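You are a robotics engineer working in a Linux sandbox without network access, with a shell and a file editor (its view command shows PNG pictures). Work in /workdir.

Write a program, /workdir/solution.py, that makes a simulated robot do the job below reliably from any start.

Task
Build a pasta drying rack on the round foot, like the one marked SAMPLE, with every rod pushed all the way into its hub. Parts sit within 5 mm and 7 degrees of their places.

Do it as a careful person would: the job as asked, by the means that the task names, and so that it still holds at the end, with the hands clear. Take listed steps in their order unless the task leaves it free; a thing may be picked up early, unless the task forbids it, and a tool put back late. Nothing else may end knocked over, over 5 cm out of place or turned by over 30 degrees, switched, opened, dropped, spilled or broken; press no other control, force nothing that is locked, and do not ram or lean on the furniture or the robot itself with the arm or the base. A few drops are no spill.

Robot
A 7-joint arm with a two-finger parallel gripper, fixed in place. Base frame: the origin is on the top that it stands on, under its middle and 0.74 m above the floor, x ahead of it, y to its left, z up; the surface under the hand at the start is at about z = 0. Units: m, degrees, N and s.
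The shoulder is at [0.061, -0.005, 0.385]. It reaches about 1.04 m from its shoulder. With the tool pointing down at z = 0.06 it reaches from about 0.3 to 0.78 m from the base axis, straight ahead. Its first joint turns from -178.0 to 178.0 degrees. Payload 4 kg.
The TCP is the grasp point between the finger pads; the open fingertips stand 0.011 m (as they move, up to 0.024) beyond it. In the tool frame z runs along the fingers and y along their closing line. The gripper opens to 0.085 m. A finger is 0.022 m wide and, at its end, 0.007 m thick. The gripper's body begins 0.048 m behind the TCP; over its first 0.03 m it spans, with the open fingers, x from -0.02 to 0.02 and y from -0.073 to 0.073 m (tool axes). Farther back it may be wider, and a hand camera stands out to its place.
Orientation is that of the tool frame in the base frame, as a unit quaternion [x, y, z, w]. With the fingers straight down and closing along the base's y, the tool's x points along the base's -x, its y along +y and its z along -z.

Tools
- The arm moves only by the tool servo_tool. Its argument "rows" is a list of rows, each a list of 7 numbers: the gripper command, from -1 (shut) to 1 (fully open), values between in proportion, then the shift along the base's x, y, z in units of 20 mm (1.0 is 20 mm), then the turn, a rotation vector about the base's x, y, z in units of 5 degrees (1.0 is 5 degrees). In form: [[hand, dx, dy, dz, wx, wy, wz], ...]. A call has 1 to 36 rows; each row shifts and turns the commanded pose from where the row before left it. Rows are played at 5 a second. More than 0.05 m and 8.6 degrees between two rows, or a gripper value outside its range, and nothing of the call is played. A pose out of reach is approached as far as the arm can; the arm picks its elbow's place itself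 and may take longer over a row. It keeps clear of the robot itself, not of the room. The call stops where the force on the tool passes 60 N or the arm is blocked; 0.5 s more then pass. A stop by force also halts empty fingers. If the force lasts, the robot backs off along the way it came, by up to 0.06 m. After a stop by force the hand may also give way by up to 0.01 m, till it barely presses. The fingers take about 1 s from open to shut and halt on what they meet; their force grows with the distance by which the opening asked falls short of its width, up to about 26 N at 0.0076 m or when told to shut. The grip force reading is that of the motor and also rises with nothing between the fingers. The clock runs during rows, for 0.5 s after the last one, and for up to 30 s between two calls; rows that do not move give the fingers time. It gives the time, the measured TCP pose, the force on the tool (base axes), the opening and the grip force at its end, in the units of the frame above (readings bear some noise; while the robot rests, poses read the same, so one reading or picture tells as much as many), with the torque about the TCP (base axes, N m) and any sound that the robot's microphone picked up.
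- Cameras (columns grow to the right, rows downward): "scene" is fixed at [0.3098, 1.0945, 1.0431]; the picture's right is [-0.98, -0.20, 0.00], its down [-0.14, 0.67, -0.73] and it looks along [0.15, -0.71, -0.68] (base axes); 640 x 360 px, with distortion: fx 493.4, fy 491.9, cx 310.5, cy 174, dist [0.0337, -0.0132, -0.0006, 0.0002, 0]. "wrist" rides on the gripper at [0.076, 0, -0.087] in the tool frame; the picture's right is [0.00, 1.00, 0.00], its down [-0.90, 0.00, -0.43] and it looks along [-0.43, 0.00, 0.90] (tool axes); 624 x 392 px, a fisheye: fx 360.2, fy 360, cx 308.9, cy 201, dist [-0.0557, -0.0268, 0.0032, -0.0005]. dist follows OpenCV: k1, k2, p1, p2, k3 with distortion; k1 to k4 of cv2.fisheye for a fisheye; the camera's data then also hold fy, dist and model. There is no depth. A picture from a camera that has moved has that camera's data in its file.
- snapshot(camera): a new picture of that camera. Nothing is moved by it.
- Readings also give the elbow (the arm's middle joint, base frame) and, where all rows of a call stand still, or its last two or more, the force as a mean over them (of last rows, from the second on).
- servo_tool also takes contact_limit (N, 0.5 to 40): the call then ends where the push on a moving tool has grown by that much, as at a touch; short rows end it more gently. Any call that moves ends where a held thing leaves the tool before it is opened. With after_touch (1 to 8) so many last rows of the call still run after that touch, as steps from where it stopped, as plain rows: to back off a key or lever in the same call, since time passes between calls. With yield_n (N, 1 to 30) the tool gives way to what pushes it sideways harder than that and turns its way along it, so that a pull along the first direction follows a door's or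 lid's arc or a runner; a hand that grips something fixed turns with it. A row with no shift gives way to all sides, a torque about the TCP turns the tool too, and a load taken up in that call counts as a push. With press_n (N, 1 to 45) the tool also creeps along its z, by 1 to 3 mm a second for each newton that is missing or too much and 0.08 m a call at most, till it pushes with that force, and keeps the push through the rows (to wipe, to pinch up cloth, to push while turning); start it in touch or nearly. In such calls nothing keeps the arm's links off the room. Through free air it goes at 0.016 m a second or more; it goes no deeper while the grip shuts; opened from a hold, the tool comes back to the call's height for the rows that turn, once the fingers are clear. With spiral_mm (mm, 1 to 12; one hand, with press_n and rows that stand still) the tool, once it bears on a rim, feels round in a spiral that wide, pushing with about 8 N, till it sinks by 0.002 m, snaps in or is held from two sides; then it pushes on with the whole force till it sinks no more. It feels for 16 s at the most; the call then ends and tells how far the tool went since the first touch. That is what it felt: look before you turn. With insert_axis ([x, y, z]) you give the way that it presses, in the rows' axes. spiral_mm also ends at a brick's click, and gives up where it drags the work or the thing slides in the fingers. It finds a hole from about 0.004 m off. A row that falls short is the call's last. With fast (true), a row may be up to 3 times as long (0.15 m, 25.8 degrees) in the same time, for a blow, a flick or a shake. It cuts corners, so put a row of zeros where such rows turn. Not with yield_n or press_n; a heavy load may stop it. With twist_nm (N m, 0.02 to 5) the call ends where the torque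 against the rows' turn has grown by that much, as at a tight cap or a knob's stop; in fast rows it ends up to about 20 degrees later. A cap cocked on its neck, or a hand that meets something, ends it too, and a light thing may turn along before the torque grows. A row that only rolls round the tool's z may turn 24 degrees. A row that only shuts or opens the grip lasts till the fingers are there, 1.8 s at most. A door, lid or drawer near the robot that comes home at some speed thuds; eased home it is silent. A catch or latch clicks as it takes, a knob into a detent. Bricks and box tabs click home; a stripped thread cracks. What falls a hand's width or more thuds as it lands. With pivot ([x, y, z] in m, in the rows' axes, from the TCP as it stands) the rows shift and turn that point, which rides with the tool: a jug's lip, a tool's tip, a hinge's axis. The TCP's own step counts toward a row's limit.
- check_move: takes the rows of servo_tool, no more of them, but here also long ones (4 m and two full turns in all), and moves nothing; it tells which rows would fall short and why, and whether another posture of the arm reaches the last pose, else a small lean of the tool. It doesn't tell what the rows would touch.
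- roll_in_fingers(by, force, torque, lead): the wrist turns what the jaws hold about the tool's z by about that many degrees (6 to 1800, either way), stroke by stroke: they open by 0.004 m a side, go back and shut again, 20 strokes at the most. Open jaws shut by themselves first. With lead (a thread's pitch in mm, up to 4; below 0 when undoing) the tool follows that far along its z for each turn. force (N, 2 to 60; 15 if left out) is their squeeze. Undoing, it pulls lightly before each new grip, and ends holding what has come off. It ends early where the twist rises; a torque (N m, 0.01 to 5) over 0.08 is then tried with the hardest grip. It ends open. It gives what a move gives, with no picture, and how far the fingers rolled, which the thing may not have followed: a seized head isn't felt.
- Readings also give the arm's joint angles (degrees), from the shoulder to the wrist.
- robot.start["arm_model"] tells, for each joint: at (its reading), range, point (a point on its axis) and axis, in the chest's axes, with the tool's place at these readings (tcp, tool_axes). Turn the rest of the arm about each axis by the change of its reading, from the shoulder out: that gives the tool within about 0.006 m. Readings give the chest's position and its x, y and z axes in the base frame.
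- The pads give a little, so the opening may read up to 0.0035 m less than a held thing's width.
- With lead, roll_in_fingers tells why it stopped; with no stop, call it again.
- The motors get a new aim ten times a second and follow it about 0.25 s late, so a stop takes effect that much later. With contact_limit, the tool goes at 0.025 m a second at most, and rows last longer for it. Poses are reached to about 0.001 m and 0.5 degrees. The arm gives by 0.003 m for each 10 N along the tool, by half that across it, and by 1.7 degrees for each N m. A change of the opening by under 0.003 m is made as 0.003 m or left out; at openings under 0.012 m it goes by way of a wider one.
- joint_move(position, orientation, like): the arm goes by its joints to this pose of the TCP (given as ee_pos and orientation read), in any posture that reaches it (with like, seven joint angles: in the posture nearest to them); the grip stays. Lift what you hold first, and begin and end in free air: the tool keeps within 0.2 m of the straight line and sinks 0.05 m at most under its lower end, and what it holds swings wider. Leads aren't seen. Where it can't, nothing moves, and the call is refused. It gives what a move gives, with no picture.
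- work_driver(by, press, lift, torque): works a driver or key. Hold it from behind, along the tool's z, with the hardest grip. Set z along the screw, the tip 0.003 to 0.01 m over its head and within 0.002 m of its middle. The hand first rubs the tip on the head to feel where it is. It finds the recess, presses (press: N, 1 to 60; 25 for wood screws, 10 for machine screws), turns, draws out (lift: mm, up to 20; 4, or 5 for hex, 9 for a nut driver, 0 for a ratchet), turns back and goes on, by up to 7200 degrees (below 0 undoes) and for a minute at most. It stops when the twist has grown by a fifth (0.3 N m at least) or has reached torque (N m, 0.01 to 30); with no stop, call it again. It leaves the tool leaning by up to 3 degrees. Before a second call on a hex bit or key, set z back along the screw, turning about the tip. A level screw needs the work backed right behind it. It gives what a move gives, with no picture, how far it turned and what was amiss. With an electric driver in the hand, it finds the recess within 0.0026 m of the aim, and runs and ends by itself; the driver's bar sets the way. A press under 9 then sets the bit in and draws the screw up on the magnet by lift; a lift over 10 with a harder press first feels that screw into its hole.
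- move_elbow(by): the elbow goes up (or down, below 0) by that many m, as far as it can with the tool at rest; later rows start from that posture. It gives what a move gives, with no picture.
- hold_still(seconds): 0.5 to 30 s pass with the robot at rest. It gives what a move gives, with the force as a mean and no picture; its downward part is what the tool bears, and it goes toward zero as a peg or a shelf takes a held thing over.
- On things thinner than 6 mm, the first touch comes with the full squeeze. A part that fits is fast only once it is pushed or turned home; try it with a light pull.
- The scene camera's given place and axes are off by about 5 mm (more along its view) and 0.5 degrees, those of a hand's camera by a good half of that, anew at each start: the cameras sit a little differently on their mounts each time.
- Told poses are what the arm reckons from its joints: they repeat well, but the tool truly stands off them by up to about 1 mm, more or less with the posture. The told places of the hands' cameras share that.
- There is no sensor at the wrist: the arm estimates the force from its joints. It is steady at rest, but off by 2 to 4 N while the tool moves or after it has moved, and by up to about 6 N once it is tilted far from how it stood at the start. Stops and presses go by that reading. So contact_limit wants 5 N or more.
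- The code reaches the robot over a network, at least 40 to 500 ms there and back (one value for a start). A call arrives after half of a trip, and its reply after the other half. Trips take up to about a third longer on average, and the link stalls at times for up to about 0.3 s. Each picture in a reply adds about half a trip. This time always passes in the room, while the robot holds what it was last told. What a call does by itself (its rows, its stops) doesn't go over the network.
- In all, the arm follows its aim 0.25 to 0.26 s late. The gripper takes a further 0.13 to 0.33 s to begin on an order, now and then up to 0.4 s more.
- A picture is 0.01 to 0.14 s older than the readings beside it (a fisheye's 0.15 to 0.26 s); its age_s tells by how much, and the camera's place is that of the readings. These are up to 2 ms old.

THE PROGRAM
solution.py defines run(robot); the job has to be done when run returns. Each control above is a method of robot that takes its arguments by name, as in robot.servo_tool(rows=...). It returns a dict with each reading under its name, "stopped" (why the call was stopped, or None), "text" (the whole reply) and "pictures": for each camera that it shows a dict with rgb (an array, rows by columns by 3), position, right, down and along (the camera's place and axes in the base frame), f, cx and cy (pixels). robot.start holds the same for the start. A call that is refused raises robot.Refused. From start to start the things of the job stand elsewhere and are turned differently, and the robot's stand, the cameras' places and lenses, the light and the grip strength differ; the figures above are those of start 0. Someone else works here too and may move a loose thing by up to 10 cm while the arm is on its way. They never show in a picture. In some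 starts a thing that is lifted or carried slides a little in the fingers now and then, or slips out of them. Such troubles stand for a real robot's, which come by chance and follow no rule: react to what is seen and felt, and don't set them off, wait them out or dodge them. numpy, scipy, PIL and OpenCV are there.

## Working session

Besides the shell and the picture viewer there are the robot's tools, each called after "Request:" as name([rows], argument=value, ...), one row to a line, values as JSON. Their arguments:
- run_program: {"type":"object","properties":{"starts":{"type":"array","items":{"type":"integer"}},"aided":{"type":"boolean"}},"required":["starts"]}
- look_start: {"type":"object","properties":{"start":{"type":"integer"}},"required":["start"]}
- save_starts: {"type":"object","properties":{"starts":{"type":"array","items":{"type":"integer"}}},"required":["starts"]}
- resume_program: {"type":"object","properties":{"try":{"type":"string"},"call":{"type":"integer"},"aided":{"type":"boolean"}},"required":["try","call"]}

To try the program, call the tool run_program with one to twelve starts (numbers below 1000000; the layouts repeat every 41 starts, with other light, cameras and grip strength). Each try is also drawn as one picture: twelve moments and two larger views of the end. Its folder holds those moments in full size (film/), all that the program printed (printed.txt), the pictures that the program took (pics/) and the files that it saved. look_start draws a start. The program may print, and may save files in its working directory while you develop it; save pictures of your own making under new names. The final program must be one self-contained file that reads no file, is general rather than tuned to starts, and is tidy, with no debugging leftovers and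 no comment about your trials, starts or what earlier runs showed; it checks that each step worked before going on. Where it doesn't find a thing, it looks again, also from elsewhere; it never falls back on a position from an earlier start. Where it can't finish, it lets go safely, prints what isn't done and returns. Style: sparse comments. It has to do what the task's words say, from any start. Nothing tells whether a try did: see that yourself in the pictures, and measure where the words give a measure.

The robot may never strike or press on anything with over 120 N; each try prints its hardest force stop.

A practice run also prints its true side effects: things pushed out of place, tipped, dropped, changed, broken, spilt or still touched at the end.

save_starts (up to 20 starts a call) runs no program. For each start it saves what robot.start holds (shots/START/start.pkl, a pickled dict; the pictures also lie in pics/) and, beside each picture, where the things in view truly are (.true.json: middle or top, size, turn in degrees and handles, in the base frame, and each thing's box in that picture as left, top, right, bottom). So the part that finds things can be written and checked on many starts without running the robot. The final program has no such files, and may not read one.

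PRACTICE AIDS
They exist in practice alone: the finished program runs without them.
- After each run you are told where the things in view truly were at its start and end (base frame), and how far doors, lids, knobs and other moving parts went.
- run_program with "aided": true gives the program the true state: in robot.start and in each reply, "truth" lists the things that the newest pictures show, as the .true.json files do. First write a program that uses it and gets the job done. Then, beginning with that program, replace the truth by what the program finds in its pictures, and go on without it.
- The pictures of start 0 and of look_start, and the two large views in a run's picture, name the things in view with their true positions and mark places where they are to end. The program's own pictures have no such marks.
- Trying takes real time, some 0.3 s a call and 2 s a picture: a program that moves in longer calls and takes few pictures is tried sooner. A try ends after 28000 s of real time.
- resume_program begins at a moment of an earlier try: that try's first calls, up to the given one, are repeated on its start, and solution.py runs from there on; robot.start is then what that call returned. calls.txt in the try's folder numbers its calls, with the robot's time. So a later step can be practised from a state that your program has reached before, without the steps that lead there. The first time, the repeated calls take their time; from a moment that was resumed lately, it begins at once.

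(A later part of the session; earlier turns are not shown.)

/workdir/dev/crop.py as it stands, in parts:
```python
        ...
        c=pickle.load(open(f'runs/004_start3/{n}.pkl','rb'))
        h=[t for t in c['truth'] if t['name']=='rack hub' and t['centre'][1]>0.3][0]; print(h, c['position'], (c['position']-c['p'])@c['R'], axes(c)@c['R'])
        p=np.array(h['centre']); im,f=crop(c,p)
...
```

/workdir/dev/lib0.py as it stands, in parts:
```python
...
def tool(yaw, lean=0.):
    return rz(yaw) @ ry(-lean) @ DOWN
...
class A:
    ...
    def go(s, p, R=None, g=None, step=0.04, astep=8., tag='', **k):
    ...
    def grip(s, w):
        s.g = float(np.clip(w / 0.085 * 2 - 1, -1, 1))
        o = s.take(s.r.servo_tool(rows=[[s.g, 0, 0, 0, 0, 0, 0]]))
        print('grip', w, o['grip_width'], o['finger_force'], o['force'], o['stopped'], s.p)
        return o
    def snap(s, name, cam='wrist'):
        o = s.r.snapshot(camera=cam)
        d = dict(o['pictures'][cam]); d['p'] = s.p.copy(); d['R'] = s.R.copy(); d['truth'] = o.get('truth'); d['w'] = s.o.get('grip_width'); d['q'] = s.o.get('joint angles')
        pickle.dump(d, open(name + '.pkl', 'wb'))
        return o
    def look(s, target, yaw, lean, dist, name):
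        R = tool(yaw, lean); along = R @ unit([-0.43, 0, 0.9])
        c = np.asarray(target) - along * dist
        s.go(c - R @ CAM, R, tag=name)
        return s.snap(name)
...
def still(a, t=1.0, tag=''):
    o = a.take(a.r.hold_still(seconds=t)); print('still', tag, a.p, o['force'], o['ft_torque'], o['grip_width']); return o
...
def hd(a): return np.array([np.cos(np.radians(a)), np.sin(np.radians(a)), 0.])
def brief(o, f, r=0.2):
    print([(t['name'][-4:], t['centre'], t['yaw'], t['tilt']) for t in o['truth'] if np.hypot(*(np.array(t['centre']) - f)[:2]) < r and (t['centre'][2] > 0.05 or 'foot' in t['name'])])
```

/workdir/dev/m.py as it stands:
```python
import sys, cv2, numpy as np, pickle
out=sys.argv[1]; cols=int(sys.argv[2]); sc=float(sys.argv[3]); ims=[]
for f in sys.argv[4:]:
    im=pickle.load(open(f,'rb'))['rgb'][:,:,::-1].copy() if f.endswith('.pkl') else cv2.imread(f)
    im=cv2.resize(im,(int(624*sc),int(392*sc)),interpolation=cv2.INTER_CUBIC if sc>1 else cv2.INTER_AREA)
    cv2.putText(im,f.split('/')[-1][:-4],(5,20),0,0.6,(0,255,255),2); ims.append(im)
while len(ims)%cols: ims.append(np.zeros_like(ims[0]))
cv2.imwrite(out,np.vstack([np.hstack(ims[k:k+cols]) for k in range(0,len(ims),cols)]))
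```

```bash
cd /workdir; cd runs/009*; head -22 printed.txt | cut -c1-260; python3 ../../dev/m.py ../../pics/a.png 3 0.9 r_[a-f].pkl i_27.pkl i_15.pkl r_g.pkl
```

```text
grip 0.026 0.0258 0.1 [-0.2, -1.2, -0.4] None [ 0.4311 -0.0288  0.3294]
go  err [-0.7  0.1 -0.7] [-0.2 -0.   0.1] F [-0.4, -0.9, -0.7] w 0.0258 q [ 24  38  -6  68   4  74 -12] stop None t 72.9 []
go  err [ 0.1  0.7 -0.5] [-0.1 -0.   0.1] F [-0.2, -2.0, -0.5] w 0.0258 q [ 24  52  -4  81   5  47 -13] stop None t 74.6 []
go  err [-0.4 -0.2 -0.8] [-0.1 -0.   0.1] F [-0.5, -1.9, -0.2] w 0.0258 q [ 25  61  -4  81   5  38 -14] stop None t 76.7 []
grip 0 0.0118 37.2 [-0.5, -1.8, 0.0] None [0.5604 0.2517 0.0315]
go  err [-0.9  0.   0.4] [-0.1 -0.   0.1] F [-0.3, -0.4, -1.1] w 0.0118 q [ 24  38  -5  68   4  74 -12] stop None t 81.2 []
go  err [ 1.  -0.8 -0.3] [ 0.2 -0.1  0.1] F [-1.1, -1.2, -0.9] w 0.0118 q [ -4   0   6 125   0  55  16] stop None t 85.0 []
go  err [ 0.  -0.6 -0.6] [ 0.2 -0.1  0.1] F [0.1, 0.1, -0.9] w 0.0118 q [ -5  13   5 136  -3  31  19] stop None t 86.3 []
go  err [-0.  -0.8 -0.2] [ 0.2 -0.1  0.1] F [-0.9, -0.3, -0.9] w 0.0118 q [ -5  14   5 135  -3  32  19] stop None t 88.2 []
go 0.029 err [-0.2 -0.  -0.5] [ 0.2 -0.1  0.1] F [-0.9, -0.4, -1.2] w 0.0118 q [ -5  14   5 135  -3  32  18] stop None t 89.5 []
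[('foot', [0.431, -0.029, 0.02], 96.0, 0), ('post', [0.431, -0.029, 0.107], -84.0, 0), (' hub', [0.431, -0.029, 0.205], -174.0, 0), (' rod', [0.323, -0.04, 0.202], 96.0, 90)]
go 0.027 err [-0.3 -1.  -0. ] [ 0.2 -0.1  0.1] F [-0.8, -0.1, -0.9] w 0.0118 q [ -5  14   5 134  -3  32  18] stop None t 90.7 []
[('foot', [0.431, -0.029, 0.02], 96.0, 0), ('post', [0.431, -0.029, 0.107], -84.0, 0), (' hub', [0.431, -0.029, 0.205], -174.0, 0), (' rod', [0.325, -0.041, 0.202], 96.0, 90)]
go 0.025 err [-0.5 -0.2  0.3] [ 0.2 -0.2  0.1] F [-1.0, -1.0, 0.0] w 0.0118 q [ -5  14   5 134  -3  32  18] stop None t 92.0 []
[('foot', [0.431, -0.029, 0.02], 96.0, 0), ('post', [0.432, -0.028, 0.107], -84.0, 1), (' hub', [0.433, -0.028, 0.205], -174.0, 1), (' rod', [0.327, -0.04, 0.203], 96.0, 90)]
go 0.023 err [-0.1 -1.1  0.9] [ 0.2 -0.2  0.1] F [-0.8, -1.0, 0.4] w 0.0118 q [ -5  14   5 134  -3  32  18] stop None t 93.2 []
[('foot', [0.431, -0.029, 0.02], 96.0, 0), ('post', [0.433, -0.029, 0.107], -84.0, 1), (' hub', [0.435, -0.029, 0.205], -174.0, 1), (' rod', [0.329, -0.041, 0.203], 96.0, 90)]
go 0.021 err [-0.3 -0.2  1. ] [ 0.  -0.5 -0. ] F [-1.4, -0.8, 1.9] w 0.0118 q [ -4  14   5 134  -2  32  18] stop None t 94.4 []
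[('foot', [0.431, -0.029, 0.02], 96.0, 0), ('post', [0.434, -0.028, 0.107], -84.0, 2), (' hub', [0.438, -0.028, 0.205], -174.0, 2), (' rod', [0.331, -0.04, 0.203], 96.0, 91)]
go 0.019 err [-0.4 -1.3  1. ] [ 0.  -0.5 -0. ] F [-1.4, -0.5, 1.9] w 0.0118 q [ -4  14   5 133  -3  32  18] stop None t 95.6 []
[('foot', [0.431, -0.029, 0.02], 96.0, 0), ('post', [0.435, -0.028, 0.107], -84.0, 3), (' hub', [0.439, -0.028, 0.205], -173.0, 2), (' rod', [0.333, -0.04, 0.203], 96.0, 91)]
go 0.017 err [-0.5 -0.5  0.6] [ 0.  -0.3 -0. ] F [-1.6, -0.8, 1.6] w 0.0118 q [ -4  14   5 133  -3  32  17] stop None t 96.9 []
```

View /workdir/pics/a.png

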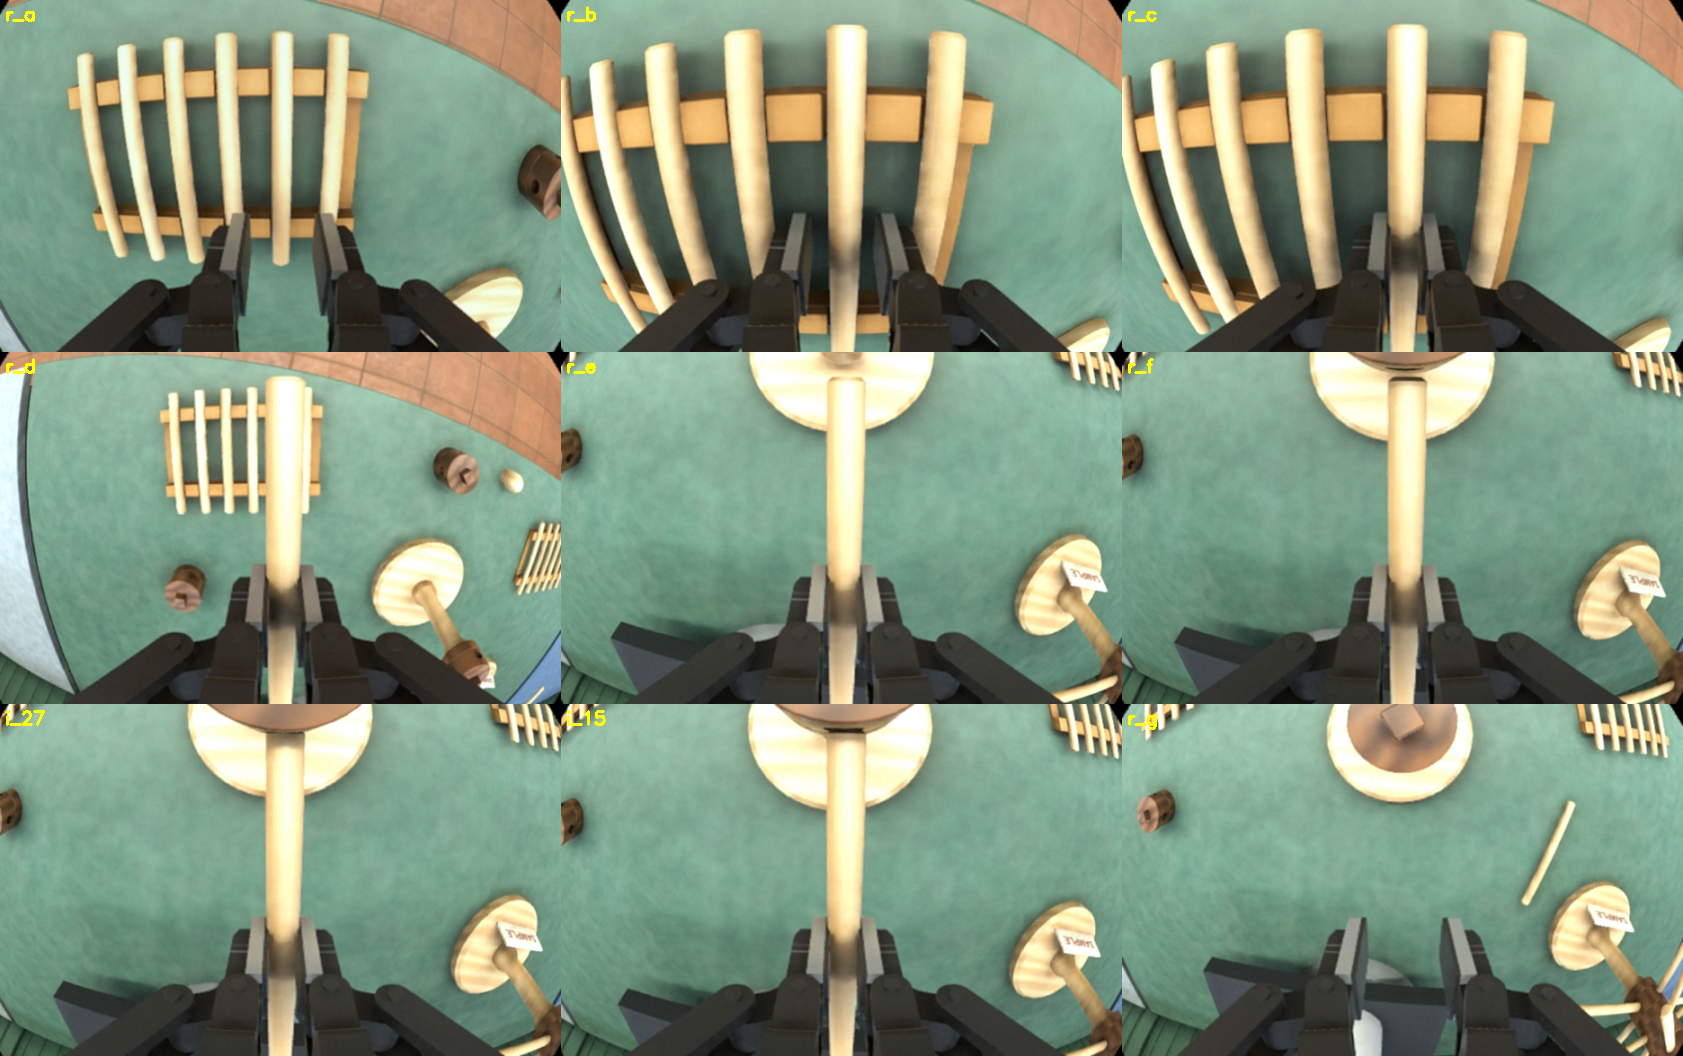

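```bash
cd /workdir; cat runs/009*/calls.txt | sed -n 55,74p; cat > dev/e7.py <<'E'
def run(robot):
    a = A(robot)
    f = np.array([0.431, -0.029, 0.]); phi = 186
    p = lambda rt, dy, dz: f + hd(phi) * (rt + 0.08) + Z * (0.203 + 0.014 + dz / 1000) + hd(phi + 90) * dy / 1000
    import io, contextlib
    def rel(): d = a.p - p(0, 0, 0); return np.round([d @ hd(phi) * 1e3, d @ hd(phi + 90) * 1e3, d[2] * 1e3], 1)
    with contextlib.redirect_stdout(io.StringIO()):
        for k in range(14):
            a.go(p(0.031, k * 0.2, 0), tool(phi)); a.snap('s%02d' % k)
    for dy, dz in [(0, 0), (0, 1), (0, 2), (0, 3), (0, -1), (-1, 1), (1, 1), (-1, 2), (1, 2), (-1, 0), (1, 0)]:
        with contextlib.redirect_stdout(io.StringIO()):
            a.go(p(0.032, dy, dz), tool(phi)); a.go(p(0.0275, dy, dz)); r0 = rel()
            a.go(p(0.021, dy, dz), step=0.002); o = a.snap('p_%d_%d' % (dy, dz)); r1 = rel()
            a.go(p(0.032, dy, dz), step=0.003)
        print(dy, dz, r0, r1, end=' '); brief(o, f)
E
cat dev/lib0.py dev/e7.py > solution.py
```

```text
55 65.7 s snapshot
56 67.5 s servo_tool
57 68.8 s servo_tool
58 69.0 s snapshot
59 70.4 s servo_tool
60 72.9 s servo_tool
61 74.6 s servo_tool
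62 74.8 s snapshot
63 76.7 s servo_tool
64 76.9 s snapshot
65 78.5 s servo_tool
66 78.7 s snapshot
67 81.2 s servo_tool
68 81.4 s snapshot
69 85.0 s servo_tool
70 86.3 s servo_tool
71 86.5 s snapshot
72 88.2 s servo_tool
73 88.5 s snapshot
74 89.5 s servo_tool
```

Request:
resume_program(try="runs/009_start3", call=73, aided=true)

```text
start 3: the program ran to its end; ended at 164 s after 83 calls; force stops 0; side effects: dryer rod7 is still touched; picture: runs/010_start3/film.png
truly, at the start (base frame, m): round rack foot middle [0.431, -0.029, 0.02], turned 96.0 degrees; rack post middle [0.585, -0.102, 0.083], turned -140.0 degrees; rack hub middle [0.623, 0.016, 0.031], turned 21.0 degrees; drying rod middle [0.592, -0.419, 0.018], turned 106.0 degrees; drying rod middle [0.584, -0.39, 0.018], turned 106.0 degrees; drying rod middle [0.575, -0.359, 0.018], turned 106.0 degrees; drying rod middle [0.566, -0.329, 0.018], turned 106.0 degrees; rack hub middle [0.407, 0.127, 0.031], turned 136.0 degrees; drying rod middle [0.557, -0.298, 0.018], turned 106.0 degrees; drying rod middle [0.548, -0.267, 0.018], turned 106.0 degrees; drying rod middle [0.571, 0.221, 0.018], turned 107.0 degrees; drying rod middle [0.561, 0.252, 0.018], turned 107.0 degrees; rack hub middle [0.329, 0.325, 0.031], turned -17.0 degrees; drying rod middle [0.552, 0.282, 0.018], turned 107.0 degrees; drying rod middle [0.542, 0.313, 0.018], turned 107.0 degrees; drying rod middle [0.532, 0.343, 0.018], turned 107.0 degrees
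truly, at the end (base frame, m): round rack foot middle [0.431, -0.029, 0.02], turned 96.0 degrees; rack post middle [0.431, -0.029, 0.107], turned -84.0 degrees; rack hub middle [0.623, 0.016, 0.031], turned 21.0 degrees; drying rod middle [0.592, -0.419, 0.018], turned 106.0 degrees; drying rod middle [0.584, -0.39, 0.018], turned 106.0 degrees; drying rod middle [0.575, -0.359, 0.018], turned 106.0 degrees; drying rod middle [0.566, -0.329, 0.018], turned 106.0 degrees; rack hub middle [0.431, -0.029, 0.205], turned -175.0 degrees; drying rod middle [0.557, -0.298, 0.018], turned 106.0 degrees; drying rod middle [0.548, -0.267, 0.018], turned 106.0 degrees; drying rod middle [0.571, 0.221, 0.018], turned 107.0 degrees; drying rod middle [0.321, -0.04, 0.203], turned 96.0 degrees; rack hub middle [0.329, 0.325, 0.031], turned -17.0 degrees; drying rod middle [0.551, 0.283, 0.018], turned 107.0 degrees; drying rod middle [0.542, 0.312, 0.018], turned 107.0 degrees; drying rod middle [0.533, 0.343, 0.018], turned 107.0 degrees
0 0 [27.9 -1.3  0.6] [21.8 -1.1  0.3] [('foot', [0.431, -0.029, 0.02], 96.0, 0), ('post', [0.431, -0.029, 0.107], -84.0, 0), (' hub', [0.431, -0.029, 0.205], -174.0, 0), (' rod', [0.33, -0.039, 0.203], 96.0, 90)]
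0 1 [27.8 -0.4  1. ] [21.6 -0.6  0.9] [('foot', [0.431, -0.029, 0.02], 96.0, 0), ('post', [0.431, -0.029, 0.107], -84.0, 0), (' hub', [0.431, -0.029, 0.205], -175.0, 0), (' rod', [0.331, -0.039, 0.203], 96.0, 90)]
0 2 [27.5 -0.7  2.2] [21.5 -1.   2.1] [('foot', [0.431, -0.029, 0.02], 96.0, 0), ('post', [0.432, -0.028, 0.107], -84.0, 0), (' hub', [0.433, -0.028, 0.205], -174.0, 1), (' rod', [0.331, -0.039, 0.204], 96.0, 90)]
0 3 [28.2 -1.   3.1] [21.3 -1.   3. ] [('foot', [0.431, -0.029, 0.02], 96.0, 0), ('post', [0.432, -0.028, 0.107], -84.0, 0), (' hub', [0.433, -0.028, 0.205], -174.0, 3), (' rod', [0.331, -0.038, 0.205], 96.0, 90)]
0 -1 [27.7 -0.8 -0.6] [21.2 -0.8 -0. ] [('foot', [0.431, -0.029, 0.02], 96.0, 0), ('post', [0.434, -0.028, 0.107], -84.0, 2), (' hub', [0.438, -0.028, 0.205], -174.0, 2), (' rod', [0.331, -0.039, 0.203], 96.0, 91)]
-1 1 [27.7 -2.1  1.3] [20.8 -1.7  0.9] [('foot', [0.431, -0.029, 0.02], 96.0, 0), ('post', [0.431, -0.028, 0.107], -84.0, 0), (' hub', [0.431, -0.028, 0.205], -175.0, 0), (' rod', [0.331, -0.038, 0.203], 96.0, 90)]
1 1 [26.9 -0.2  1.1] [20.6 -0.1  0.8] [('foot', [0.431, -0.029, 0.02], 96.0, 0), ('post', [0.431, -0.028, 0.107], -83.0, 0), (' hub', [0.431, -0.029, 0.205], -173.0, 0), (' rod', [0.331, -0.04, 0.203], 96.0, 90)]
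-1 2 [27.1 -2.4  2.2] [21.1 -2.9  2.2] [('foot', [0.431, -0.029, 0.02], 96.0, 0), ('post', [0.432, -0.028, 0.107], -84.0, 0), (' hub', [0.433, -0.027, 0.205], -175.0, 2), (' rod', [0.331, -0.037, 0.205], 96.0, 90)]
1 2 [26.7 -0.1  2.1] [20.7 -0.3  2.1] [('foot', [0.431, -0.029, 0.02], 96.0, 0), ('post', [0.432, -0.028, 0.107], -84.0, 0), (' hub', [0.432, -0.029, 0.205], -173.0, 1), (' rod', [0.331, -0.039, 0.204], 96.0, 90)]
-1 0 [27.2 -2.2  0.5] [20.4 -2.2  0.3] [('foot', [0.431, -0.029, 0.02], 96.0, 0), ('post', [0.431, -0.028, 0.107], -84.0, 0), (' hub', [0.431, -0.028, 0.205], -175.0, 0), (' rod', [0.331, -0.037, 0.203], 96.0, 90)]
1 0 [27.  -0.2  0.1] [20.9 -0.2  0.8] [('foot', [0.431, -0.029, 0.02], 96.0, 0), ('post', [0.434, -0.028, 0.107], -84.0, 2), (' hub', [0.438, -0.027, 0.205], -175.0, 2), (' rod', [0.331, -0.039, 0.203], 96.0, 90)]
```

```bash
cd /workdir; cat runs/010*/printed.txt | head -4; cat > dev/c4.py <<'E'
import sys,glob; sys.path.insert(0,'dev')
from crop import *
d=glob.glob('runs/010*')[0]
def edge(c):
    g=c['rgb'][:,:,0].astype(float); out=[]
    r=g[0:12].mean(0)
    # hub chord ends
    row=(c['rgb'][2:6,:,2].astype(float)).mean(0); dd=np.abs(np.gradient(cv2.GaussianBlur(row[None],(0,0),1)[0]))
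    for lo,hi in((245,290),(345,390)):
        k=lo+dd[lo:hi].argmax(); w=dd[k-3:k+4]**2; out.append((np.arange(k-3,k+4)*w).sum()/w.sum())
    return np.mean(out)
for k in range(14):
    c=pickle.load(open(f'{d}/s{k:02d}.pkl','rb'))
    if k==0: c0=c
    print(k,((c['p']-c0['p'])@c0['R']*1e3).round(2),((c['position']-c0['position'])@c0['R']*1e3).round(2),round((edge(c)-edge(c0))*-0.085/360*1e3,2))
E
python3 dev/c4.py
```

```text
0 0 [27.9 -1.3  0.6] [21.8 -1.1  0.3] [('foot', [0.431, -0.029, 0.02], 96.0, 0), ('post', [0.431, -0.029, 0.107], -84.0, 0), (' hub', [0.431, -0.029, 0.205], -174.0, 0), (' rod', [0.33, -0.039, 0.203], 96.0, 90)]
0 1 [27.8 -0.4  1. ] [21.6 -0.6  0.9] [('foot', [0.431, -0.029, 0.02], 96.0, 0), ('post', [0.431, -0.029, 0.107], -84.0, 0), (' hub', [0.431, -0.029, 0.205], -175.0, 0), (' rod', [0.331, -0.039, 0.203], 96.0, 90)]
0 2 [27.5 -0.7  2.2] [21.5 -1.   2.1] [('foot', [0.431, -0.029, 0.02], 96.0, 0), ('post', [0.432, -0.028, 0.107], -84.0, 0), (' hub', [0.433, -0.028, 0.205], -174.0, 1), (' rod', [0.331, -0.039, 0.204], 96.0, 90)]
0 3 [28.2 -1.   3.1] [21.3 -1.   3. ] [('foot', [0.431, -0.029, 0.02], 96.0, 0), ('post', [0.432, -0.028, 0.107], -84.0, 0), (' hub', [0.433, -0.028, 0.205], -174.0, 3), (' rod', [0.331, -0.038, 0.205], 96.0, 90)]
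0 [0. 0. 0.] [0. 0. 0.] -0.0
1 [-0.1  -0.01 -0.  ] [ 0.01 -0.1  -0.  ] -0.06
2 [-0.1  -0.01 -0.  ] [ 0.01 -0.1  -0.  ] -0.11
3 [-0.1  -0.01 -0.  ] [ 0.01 -0.1  -0.  ] -0.11
4 [-0.1  -0.01 -0.  ] [ 0.01 -0.1  -0.  ] -0.07
5 [0.07 1.21 0.1 ] [0.24 0.63 0.1 ] 0.78
6 [0.08 1.11 0.1 ] [0.24 0.63 0.  ] 0.8
7 [0.08 1.11 0.1 ] [0.24 0.63 0.  ] 0.74
8 [0.08 1.11 0.1 ] [0.24 0.63 0.  ] 0.74
9 [0.08 1.11 0.1 ] [0.24 0.63 0.  ] 0.8
10 [-0.24  2.29  0.01] [0.15 1.42 0.21] 1.6
11 [-0.08  1.7   0.21] [0.24 1.53 0.21] 1.3
12 [0.02 1.71 0.21] [0.24 1.53 0.21] 1.33
13 [0.02 1.71 0.21] [0.24 1.53 0.21] 1.38
```

```bash
cd /workdir; cat > dev/e8.py <<'E'
import io, contextlib
def run(robot):
    a = A(robot)
    f = np.array([0.431, -0.029, 0.]); phi = 186
    p = lambda rt, dy, dz: f + hd(phi) * (rt + 0.08) + Z * (0.203 + 0.014 + dz / 1000) + hd(phi + 90) * dy / 1000
    def rel(): d = a.p - p(0, 0, 0); return np.round([d @ hd(phi) * 1e3, d @ hd(phi + 90) * 1e3, d[2] * 1e3], 1)
    def q(*x, **k):
        with contextlib.redirect_stdout(io.StringIO()): a.go(*x, **k)
    for dy, dz in [(2, 1.5), (3, 1.5), (-2, 1.5), (-3, 1.5), (0, 4), (0, 5)]:
        q(p(0.032, dy, dz), tool(phi)); q(p(0.0275, dy, dz)); r0 = rel()
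        q(p(0.021, dy, dz), step=0.002); o = a.snap('p_%d_%d' % (dy, dz)); r1 = rel()
        q(p(0.032, dy, dz), step=0.003)
        print(dy, dz, r0, r1, end=' '); brief(o, f)
    q(p(0.032, 0, 1.5)); q(p(0.024, 0, 1.5), step=0.002)
    for rt in (18, 14, 12, 10, 8, 6, 4):
        q(p(rt / 1000, 0, 0.7), step=0.002); o = a.snap('i%02d' % rt); print(rel(), o and a.o['force'], end=' '); brief(o, f)
    a.grip(0.022); o = a.snap('rel'); brief(o, f)
    a.go(a.cp + Z * 0.06); o = a.snap('up'); brief(o, f)
    for k in range(2):
        still(a, 20); o = a.snap('w%d' % k); brief(o, f)
    a.grip(0.085)
    a.go([0.42, 0.1, 0.33], tool(186))
    a.look(f + Z * 0.2 + hd(186) * 0.06, 276, 45, 0.25, 'side')
E
cat dev/lib0.py dev/e8.py > solution.py
```

```text
(no output)
```

Request:
resume_program(try="runs/009_start3", call=73, aided=true)

```text
start 3: the program ran to its end; ended at 186 s after 58 calls; force stops 0; side effects: none; picture: runs/011_start3/film.png
truly, at the start (base frame, m): round rack foot middle [0.431, -0.029, 0.02], turned 96.0 degrees; rack post middle [0.585, -0.102, 0.083], turned -140.0 degrees; rack hub middle [0.623, 0.016, 0.031], turned 21.0 degrees; drying rod middle [0.592, -0.419, 0.018], turned 106.0 degrees; drying rod middle [0.584, -0.39, 0.018], turned 106.0 degrees; drying rod middle [0.575, -0.359, 0.018], turned 106.0 degrees; drying rod middle [0.566, -0.329, 0.018], turned 106.0 degrees; rack hub middle [0.407, 0.127, 0.031], turned 136.0 degrees; drying rod middle [0.557, -0.298, 0.018], turned 106.0 degrees; drying rod middle [0.548, -0.267, 0.018], turned 106.0 degrees; drying rod middle [0.571, 0.221, 0.018], turned 107.0 degrees; drying rod middle [0.561, 0.252, 0.018], turned 107.0 degrees; rack hub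 middle [0.329, 0.325, 0.031], turned -17.0 degrees; drying rod middle [0.552, 0.282, 0.018], turned 107.0 degrees; drying rod middle [0.542, 0.313, 0.018], turned 107.0 degrees; drying rod middle [0.532, 0.343, 0.018], turned 107.0 degrees
truly, at the end (base frame, m): round rack foot middle [0.431, -0.029, 0.02], turned 96.0 degrees; rack post middle [0.432, -0.029, 0.107], turned -84.0 degrees; rack hub middle [0.623, 0.016, 0.031], turned 21.0 degrees; drying rod middle [0.592, -0.419, 0.018], turned 106.0 degrees; drying rod middle [0.584, -0.39, 0.018], turned 106.0 degrees; drying rod middle [0.575, -0.359, 0.018], turned 106.0 degrees; drying rod middle [0.566, -0.329, 0.018], turned 106.0 degrees; rack hub middle [0.432, -0.028, 0.205], turned -174.0 degrees; drying rod middle [0.557, -0.298, 0.018], turned 106.0 degrees; drying rod middle [0.548, -0.267, 0.018], turned 106.0 degrees; drying rod middle [0.571, 0.221, 0.018], turned 107.0 degrees; drying rod middle [0.344, -0.038, 0.2], turned 97.0 degrees; rack hub middle [0.329, 0.325, 0.031], turned -17.0 degrees; drying rod middle [0.551, 0.283, 0.018], turned 107.0 degrees; drying rod middle [0.542, 0.312, 0.018], turned 107.0 degrees; drying rod middle [0.533, 0.343, 0.018], turned 107.0 degrees
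-0.028, 0.205], -174.0, 0), (' rod', [0.339, -0.038, 0.203], 96.0, 90)]
[11.9 -0.7  0.8] [-0.5, -2.3, -1.1] [('foot', [0.431, -0.029, 0.02], 96.0, 0), ('post', [0.432, -0.029, 0.107], -84.0, 0), (' hub', [0.431, -0.028, 0.205], -174.0, 0), (' rod', [0.34, -0.038, 0.203], 96.0, 90)]
[ 9.8 -0.8  1. ] [-0.4, -2.4, -1.3] [('foot', [0.431, -0.029, 0.02], 96.0, 0), ('post', [0.432, -0.029, 0.107], -84.0, 0), (' hub', [0.431, -0.028, 0.205], -174.0, 0), (' rod', [0.342, -0.037, 0.203], 96.0, 90)]
[ 7.6 -0.6  0.9] [-0.4, -1.9, -1.1] [('foot', [0.431, -0.029, 0.02], 96.0, 0), ('post', [0.432, -0.029, 0.107], -84.0, 0), (' hub', [0.432, -0.028, 0.205], -174.0, 0), (' rod', [0.345, -0.037, 0.203], 96.0, 90)]
[ 6.1 -1.   1.1] [-0.7, -1.9, -0.5] [('foot', [0.431, -0.029, 0.02], 96.0, 0), ('post', [0.433, -0.028, 0.107], -84.0, 1), (' hub', [0.434, -0.028, 0.205], -174.0, 1), (' rod', [0.346, -0.037, 0.203], 96.0, 90)]
[ 3.8 -0.8  1.6] [-0.9, -1.9, -0.5] [('foot', [0.431, -0.029, 0.02], 96.0, 0), ('post', [0.433, -0.028, 0.107], -84.0, 1), (' hub', [0.436, -0.028, 0.205], -174.0, 1), (' rod', [0.348, -0.037, 0.204], 96.0, 90)]
grip 0.022 0.0224 0.1 [-0.3, -1.8, -1.2] None [ 0.3476 -0.0367  0.2174]
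[('foot', [0.431, -0.029, 0.02], 96.0, 0), ('post', [0.431, -0.029, 0.107], -84.0, 0), (' hub', [0.431, -0.029, 0.205], -174.0, 0), (' rod', [0.343, -0.038, 0.199], 97.0, 93)]
go  err [0.  0.7 0.2] [-0.2 -0.1  0.1] F [0.3, -0.5, -0.3] w 0.0224 q [ -3   8   5 125  -1  47  15] stop None t 135.8 []
[('foot', [0.431, -0.029, 0.02], 96.0, 0), ('post', [0.432, -0.029, 0.107], -84.0, 0), (' hub', [0.432, -0.028, 0.205], -174.0, 0), (' rod', [0.344, -0.038, 0.2], 97.0, 93)]
still  [ 0.3474 -0.037   0.2776] [0.3, -0.4, -0.4] [0.14, 0.18, -0.18] 0.0224
[('foot', [0.431, -0.029, 0.02], 96.0, 0), ('post', [0.432, -0.029, 0.107], -84.0, 0), (' hub', [0.432, -0.028, 0.205], -174.0, 0), (' rod', [0.344, -0.038, 0.2], 97.0, 93)]
still  [ 0.3474 -0.037   0.2776] [0.1, -0.4, -0.4] [0.16, 0.16, -0.18] 0.0224
[('foot', [0.431, -0.029, 0.02], 96.0, 0), ('post', [0.432, -0.029, 0.107], -84.0, 0), (' hub', [0.432, -0.028, 0.205], -174.0, 0), (' rod', [0.344, -0.038, 0.2], 97.0, 93)]
grip 0.085 0.0851 0.0 [0.2, -0.4, -0.5] None [ 0.3474 -0.037   0.2776]
go  err [ 0.2  1.5 -0.1] [-0.2  0.1  0.1] F [-0.4, -1.1, -0.3] w 0.0851 q [ 14  14  -2 105   1  61 -10] stop None t 182.0 []
go side err [0.3 1.  0.4] [-0.1 -0.   0.1] F [-2.2, -1.9, -1.0] w 0.0851 q [ 36  33 -16 111  39  79  22] stop None t 185.3 []
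```

```bash
cd /workdir; cd runs/011*; head -9 printed.txt; python3 ../../dev/m.py ../../pics/a.png 3 0.9 i18.pkl i04.pkl rel.pkl up.pkl w1.pkl side.pkl
```

```text
2 1.5 [27.9  1.1  1.7] [21.1  1.8  1.3] [('foot', [0.431, -0.029, 0.02], 96.0, 0), ('post', [0.431, -0.029, 0.107], -84.0, 0), (' hub', [0.432, -0.03, 0.205], -173.0, 0), (' rod', [0.331, -0.041, 0.204], 96.0, 90)]
3 1.5 [27.9  2.5  1.4] [21.3  2.3  1.1] [('foot', [0.431, -0.029, 0.02], 96.0, 0), ('post', [0.431, -0.029, 0.107], -83.0, 0), (' hub', [0.431, -0.03, 0.205], -172.0, 0), (' rod', [0.331, -0.042, 0.204], 96.0, 90)]
-2 1.5 [27.7 -2.6  1.7] [21.2 -2.4  2.3] [('foot', [0.431, -0.029, 0.02], 96.0, 0), ('post', [0.432, -0.028, 0.107], -85.0, 0), (' hub', [0.432, -0.028, 0.205], -175.0, 1), (' rod', [0.331, -0.037, 0.205], 96.0, 90)]
-3 1.5 [27.2 -3.6  1.8] [20.9 -3.8  1.2] [('foot', [0.431, -0.029, 0.02], 96.0, 0), ('post', [0.432, -0.027, 0.107], -84.0, 1), (' hub', [0.432, -0.026, 0.205], -175.0, 1), (' rod', [0.331, -0.036, 0.204], 96.0, 90)]
0 4 [27.7 -0.6  3.9] [20.6 -1.4  4.3] [('foot', [0.431, -0.029, 0.02], 96.0, 0), ('post', [0.432, -0.028, 0.107], -84.0, 1), (' hub', [0.434, -0.027, 0.206], -174.0, 4), (' rod', [0.331, -0.038, 0.207], 96.0, 90)]
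0 5 [26.6 -1.4  4.6] [20.7 -1.   5.4] [('foot', [0.431, -0.029, 0.02], 96.0, 0), ('post', [0.432, -0.029, 0.107], -84.0, 1), (' hub', [0.434, -0.028, 0.206], -174.0, 4), (' rod', [0.332, -0.039, 0.207], 96.0, 90)]
[17.3 -1.1  1.1] [-0.1, -2.4, -1.3] [('foot', [0.431, -0.029, 0.02], 96.0, 0), ('post', [0.432, -0.029, 0.107], -84.0, 0), (' hub', [0.431, -0.028, 0.205], -174.0, 0), (' rod', [0.335, -0.038, 0.203], 96.0, 90)]
[13.4 -1.3  0.9] [-0.5, -2.6, -1.0] [('foot', [0.431, -0.029, 0.02], 96.0, 0), ('post', [0.432, -0.029, 0.107], -84.0, 0), (' hub', [0.431, -0.028, 0.205], -174.0, 0), (' rod', [0.339, -0.038, 0.203], 96.0, 90)]
[11.9 -0.7  0.8] [-0.5, -2.3, -1.1] [('foot', [0.431, -0.029, 0.02], 96.0, 0), ('post', [0.432, -0.029, 0.107], -84.0, 0), (' hub', [0.431, -0.028, 0.205], -174.0, 0), (' rod', [0.34, -0.038, 0.203], 96.0, 90)]
```

View /workdir/pics/a.png

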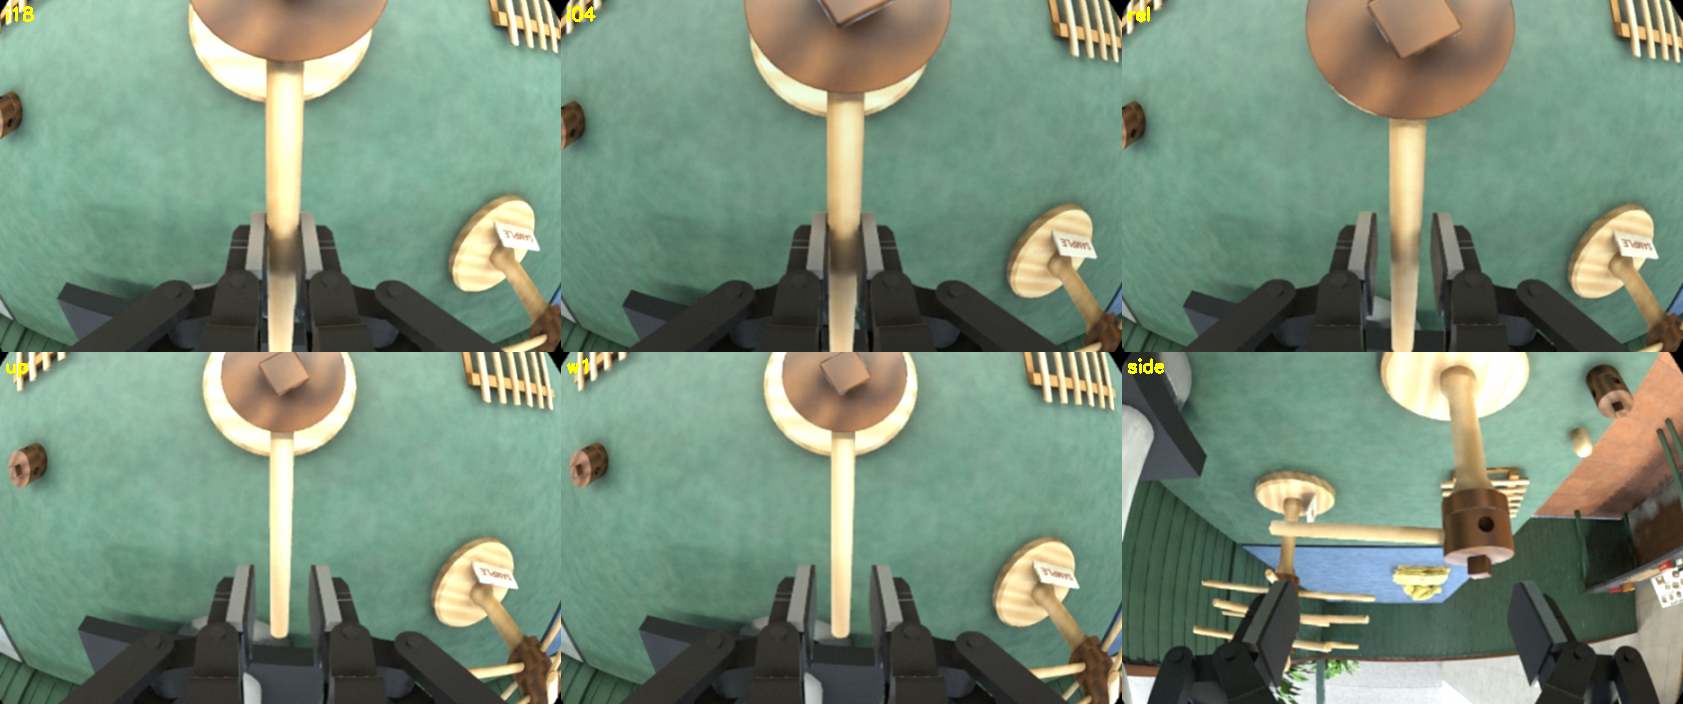

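```bash
cd /workdir; cat > dev/e9.py <<'E'
def run(robot):
    a = A(robot)
    k = np.array([0.648, -0.102, 0.022])
    a.grip(0.085)
    a.go([0.65, -0.1, 0.3], tool(180))
    o = a.look(k, 180, -20, 0.16, 'k1'); print(o['truth'])
    kn = [t for t in o['truth'] if t['name'] not in ('round rack foot', 'rack post', 'rack hub', 'drying rod')]
    if kn: k = np.array(kn[0]['centre'])
    a.look(k, 180, 0, 0.13, 'k2')
    a.look(k, 270, 20, 0.14, 'k3')
    a.look(k, 270, 35, 0.16, 'k4')
    a.go(k + [0, 0, 0.12], tool(180))
    a.grip(0.055)
    a.go([k[0], k[1], 0.035]); a.snap('k5')
    a.grip(0); a.snap('k6')
    a.go([k[0], k[1], 0.33])
    a.go([0.7, 0.1, 0.45], tool(180))
    c = robot.start['pictures'].get('scene')
    a.go([0.7, 0.1, 0.45], tool(40, 0))
    a.go([0.86, 0.26, 0.55], tool(40, 90))
    a.go([0.88, 0.28, 0.6], tool(40, 125))
    a.snap('k7', 'scene')
E
cat dev/lib0.py dev/e9.py > solution.py
```

```text
(no output)
```

Request:
resume_program(try="runs/007_start3", call=58, aided=true)

```text
start 3: the program ran to its end; ended at 106 s after 22 calls; force stops 0; side effects: dryer knob is still touched; dryer hub1 is still touched; dryer post does not stay where it was left; dryer hub1 does not stay where it was left; picture: runs/012_start3/film.png
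truly, at the start (base frame, m): round rack foot middle [0.431, -0.029, 0.02], turned 96.0 degrees; rack post middle [0.585, -0.102, 0.083], turned -140.0 degrees; rack hub middle [0.623, 0.016, 0.031], turned 21.0 degrees; drying rod middle [0.592, -0.419, 0.018], turned 106.0 degrees; drying rod middle [0.584, -0.39, 0.018], turned 106.0 degrees; drying rod middle [0.575, -0.359, 0.018], turned 106.0 degrees; drying rod middle [0.566, -0.329, 0.018], turned 106.0 degrees; rack hub middle [0.407, 0.127, 0.031], turned 136.0 degrees; drying rod middle [0.557, -0.298, 0.018], turned 106.0 degrees; drying rod middle [0.548, -0.267, 0.018], turned 106.0 degrees; drying rod middle [0.571, 0.221, 0.018], turned 107.0 degrees; drying rod middle [0.561, 0.252, 0.018], turned 107.0 degrees; rack hub middle [0.329, 0.325, 0.031], turned -17.0 degrees; drying rod middle [0.552, 0.282, 0.018], turned 107.0 degrees; drying rod middle [0.542, 0.313, 0.018], turned 107.0 degrees; drying rod middle [0.532, 0.343, 0.018], turned 107.0 degrees
truly, at the end (base frame, m): round rack foot middle [0.432, -0.024, 0.032], turned 97.0 degrees; rack post middle [0.434, 0.001, 0.118], turned -83.0 degrees; rack hub middle [0.623, 0.016, 0.031], turned 21.0 degrees; drying rod middle [0.592, -0.419, 0.018], turned 106.0 degrees; drying rod middle [0.584, -0.39, 0.018], turned 106.0 degrees; drying rod middle [0.575, -0.359, 0.018], turned 106.0 degrees; drying rod middle [0.566, -0.329, 0.018], turned 106.0 degrees; rack hub middle [0.436, 0.032, 0.212], turned -174.0 degrees; drying rod middle [0.557, -0.298, 0.018], turned 106.0 degrees; drying rod middle [0.548, -0.267, 0.018], turned 106.0 degrees; drying rod middle [0.571, 0.221, 0.018], turned 107.0 degrees; drying rod middle [0.561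, 0.252, 0.018], turned 107.0 degrees; rack hub middle [0.329, 0.325, 0.031], turned -17.0 degrees; drying rod middle [0.552, 0.282, 0.018], turned 107.0 degrees; drying rod middle [0.542, 0.313, 0.018], turned 107.0 degrees; drying rod middle [0.532, 0.343, 0.018], turned 107.0 degrees
me': 'drying rod', 'centre': [0.557, -0.298, 0.018], 'size': [0.012, 0.012, 0.16], 'yaw': 106.0, 'tilt': 90, 'foot_top_z': [0.011, 0.025]}, {'name': 'drying rod', 'centre': [0.548, -0.267, 0.018], 'size': [0.012, 0.012, 0.16], 'yaw': 106.0, 'tilt': 90, 'foot_top_z': [0.011, 0.025]}, {'name': 'drying rod', 'centre': [0.571, 0.221, 0.018], 'size': [0.012, 0.012, 0.16], 'yaw': 107.0, 'tilt': 90, 'foot_top_z': [0.011, 0.025]}, {'name': 'drying rod', 'centre': [0.561, 0.252, 0.018], 'size': [0.012, 0.012, 0.16], 'yaw': 107.0, 'tilt': 90, 'foot_top_z': [0.011, 0.025]}, {'name': 'rack hub', 'centre': [0.329, 0.325, 0.031], 'size': [0.056, 0.056, 0.061], 'yaw': -17.0, 'tilt': 0, 'foot_top_z': [0.0, 0.061]}, {'name': 'drying rod', 'centre': [0.552, 0.282, 0.018], 'size': [0.012, 0.012, 0.16], 'yaw': 107.0, 'tilt': 90, 'foot_top_z': [0.011, 0.025]}, {'name': 'drying rod', 'centre': [0.542, 0.313, 0.018], 'size': [0.012, 0.012, 0.16], 'yaw': 107.0, 'tilt': 90, 'foot_top_z': [0.011, 0.025]}, {'name': 'drying rod', 'centre': [0.532, 0.343, 0.018], 'size': [0.012, 0.012, 0.16], 'yaw': 107.0, 'tilt': 90, 'foot_top_z': [0.011, 0.025]}]
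go k2 err [ 0.3 -0.1 -0.7] [ 0.   0.2 -0.3] F [-0.2, -2.0, -0.5] w 0.0847 q [-8 60  4 77 -5 43 14] stop None t 76.5 []
go k3 err [ 0.6  0.1 -0.3] [-0.  -0.1  0.1] F [-0.8, -1.2, -0.3] w 0.0847 q [-1 62 -2 74 30 48 68] stop None t 80.0 []
go k4 err [ 0.3  0.2 -0.3] [0.  0.1 0.1] F [-1.9, -1.3, 0.5] w 0.0847 q [13 66  7 72 35 55 56] stop None t 81.5 []
go  err [ 0.5  0.2 -0.3] [-0.1  0.2  0.1] F [0.0, -1.4, -1.5] w 0.0847 q [-7 54  6 71 -5 55 14] stop None t 85.0 []
grip 0.055 0.0547 0.0 [-0.3, -1.3, -1.2] None [ 0.6485 -0.1021  0.1417]
go  err [ 0.3 -0.7 -1. ] [-0.1  0.2 -0.1] F [-0.4, -1.4, 0.0] w 0.0547 q [-8 64  5 72 -6 45 14] stop None t 88.0 []
grip 0 0.0315 36.8 [-0.4, -1.5, -0.2] None [ 0.6479 -0.1025  0.0343]
go  err [ 0.2 -0.7 -0.1] [-0.1  0.2 -0.1] F [-1.0, -0.9, -0.9] w 0.0315 q [-7 43  6 56 -4 81 12] stop None t 92.7 []
go  err [ -5.8 -21.2 -13.8] [-0.1  0.1 -0.1] F [0.9, -0.3, -0.6] w 0.0315 q [  7  59   6   4  -6 117  -7] stop None t 95.1 []
go  err [ -5.5 -22.  -13.7] [ 0.3 -0.   0.3] F [-0.7, -1.8, -0.7] w 0.0315 q [   7   57   10    7   -9  116 -146] stop None t 99.4 []
go  err [ -6.2 -22.  -14.3] [-0.   0.1  0. ] F [1.5, 1.4, -6.2] w 0.0315 q [-28  76 -93  76 -45 -11 -58] stop None t 104.1 []
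go  err [ -6.6 -22.5 -16. ] [-0.  -0.  -0.3] F [0.1, 0.9, -7.5] w 0.0315 q [  -6  110 -141   63   -7    7  -39] stop None t 105.8 []
```

```bash
cd /workdir; cd runs/012*; head -5 printed.txt | cut -c1-1500; python3 ../../dev/m.py ../../pics/a.png 3 1 k?.pkl
```

```text
grip 0.085 0.0847 0.1 [-0.2, -1.3, -0.3] None [ 0.4311 -0.0288  0.3293]
go  err [ 0.1 -0.4 -0.8] [-0.2  0.2 -0.1] F [-0.3, -0.9, -0.7] w 0.0847 q [-8 44  4 60 -3 76 11] stop None t 72.9 []
go k1 err [0.4 0.8 0.6] [-0. -0.  0.] F [-0.4, -2.1, -1.4] w 0.0847 q [-16  52  -5 102  -6   6  20] stop None t 74.8 []
[{'name': 'round rack foot', 'centre': [0.431, -0.029, 0.02], 'size': [0.164, 0.164, 0.039], 'yaw': 96.0, 'tilt': 0, 'foot_top_z': [0.0, 0.039]}, {'name': 'rack post', 'centre': [0.431, -0.029, 0.107], 'size': [0.04, 0.04, 0.165], 'yaw': -84.0, 'tilt': 0, 'foot_top_z': [0.024, 0.189]}, {'name': 'rack hub', 'centre': [0.623, 0.016, 0.031], 'size': [0.056, 0.056, 0.061], 'yaw': 21.0, 'tilt': 0, 'foot_top_z': [0.0, 0.061]}, {'name': 'drying rod', 'centre': [0.592, -0.419, 0.018], 'size': [0.012, 0.012, 0.16], 'yaw': 106.0, 'tilt': 90, 'foot_top_z': [0.011, 0.025]}, {'name': 'drying rod', 'centre': [0.584, -0.39, 0.018], 'size': [0.012, 0.012, 0.16], 'yaw': 106.0, 'tilt': 90, 'foot_top_z': [0.011, 0.025]}, {'name': 'drying rod', 'centre': [0.575, -0.359, 0.018], 'size': [0.012, 0.012, 0.16], 'yaw': 106.0, 'tilt': 90, 'foot_top_z': [0.011, 0.025]}, {'name': 'drying rod', 'centre': [0.566, -0.329, 0.018], 'size': [0.012, 0.012, 0.16], 'yaw': 106.0, 'tilt': 90, 'foot_top_z': [0.011, 0.025]}, {'name': 'rack hub', 'centre': [0.431, -0.029, 0.205], 'size': [0.056, 0.056, 0.061], 'yaw': -174.0, 'tilt': 0, 'foot_top_z': [0.174, 0.235]}, {'name': 'drying rod', 'centre': [0.557, -0.298, 0.018], 'size': [0.012, 0.012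, 0.16], 'yaw': 106.0, 'tilt': 90, 'foot_top_z': [0.011, 0.025]}, {'name': 'drying rod', 'centre': [0.548, -0.267, 0.018], 'size': [0.012, 0.012, 0.16], 'yaw': 106.0, 'tilt': 90, 'foot_top_z': [0.011, 0.025]}, {'name': 'drying rod', 'centre': [0.571, 0.221, 0.018], 'size': [0.01
go k2 err [ 0.3 -0.1 -0.7] [ 0.   0.2 -0.3] F [-0.2, -2.0, -0.5] w 0.0847 q [-8 60  4 77 -5 43 14] stop None t 76.5 []
```

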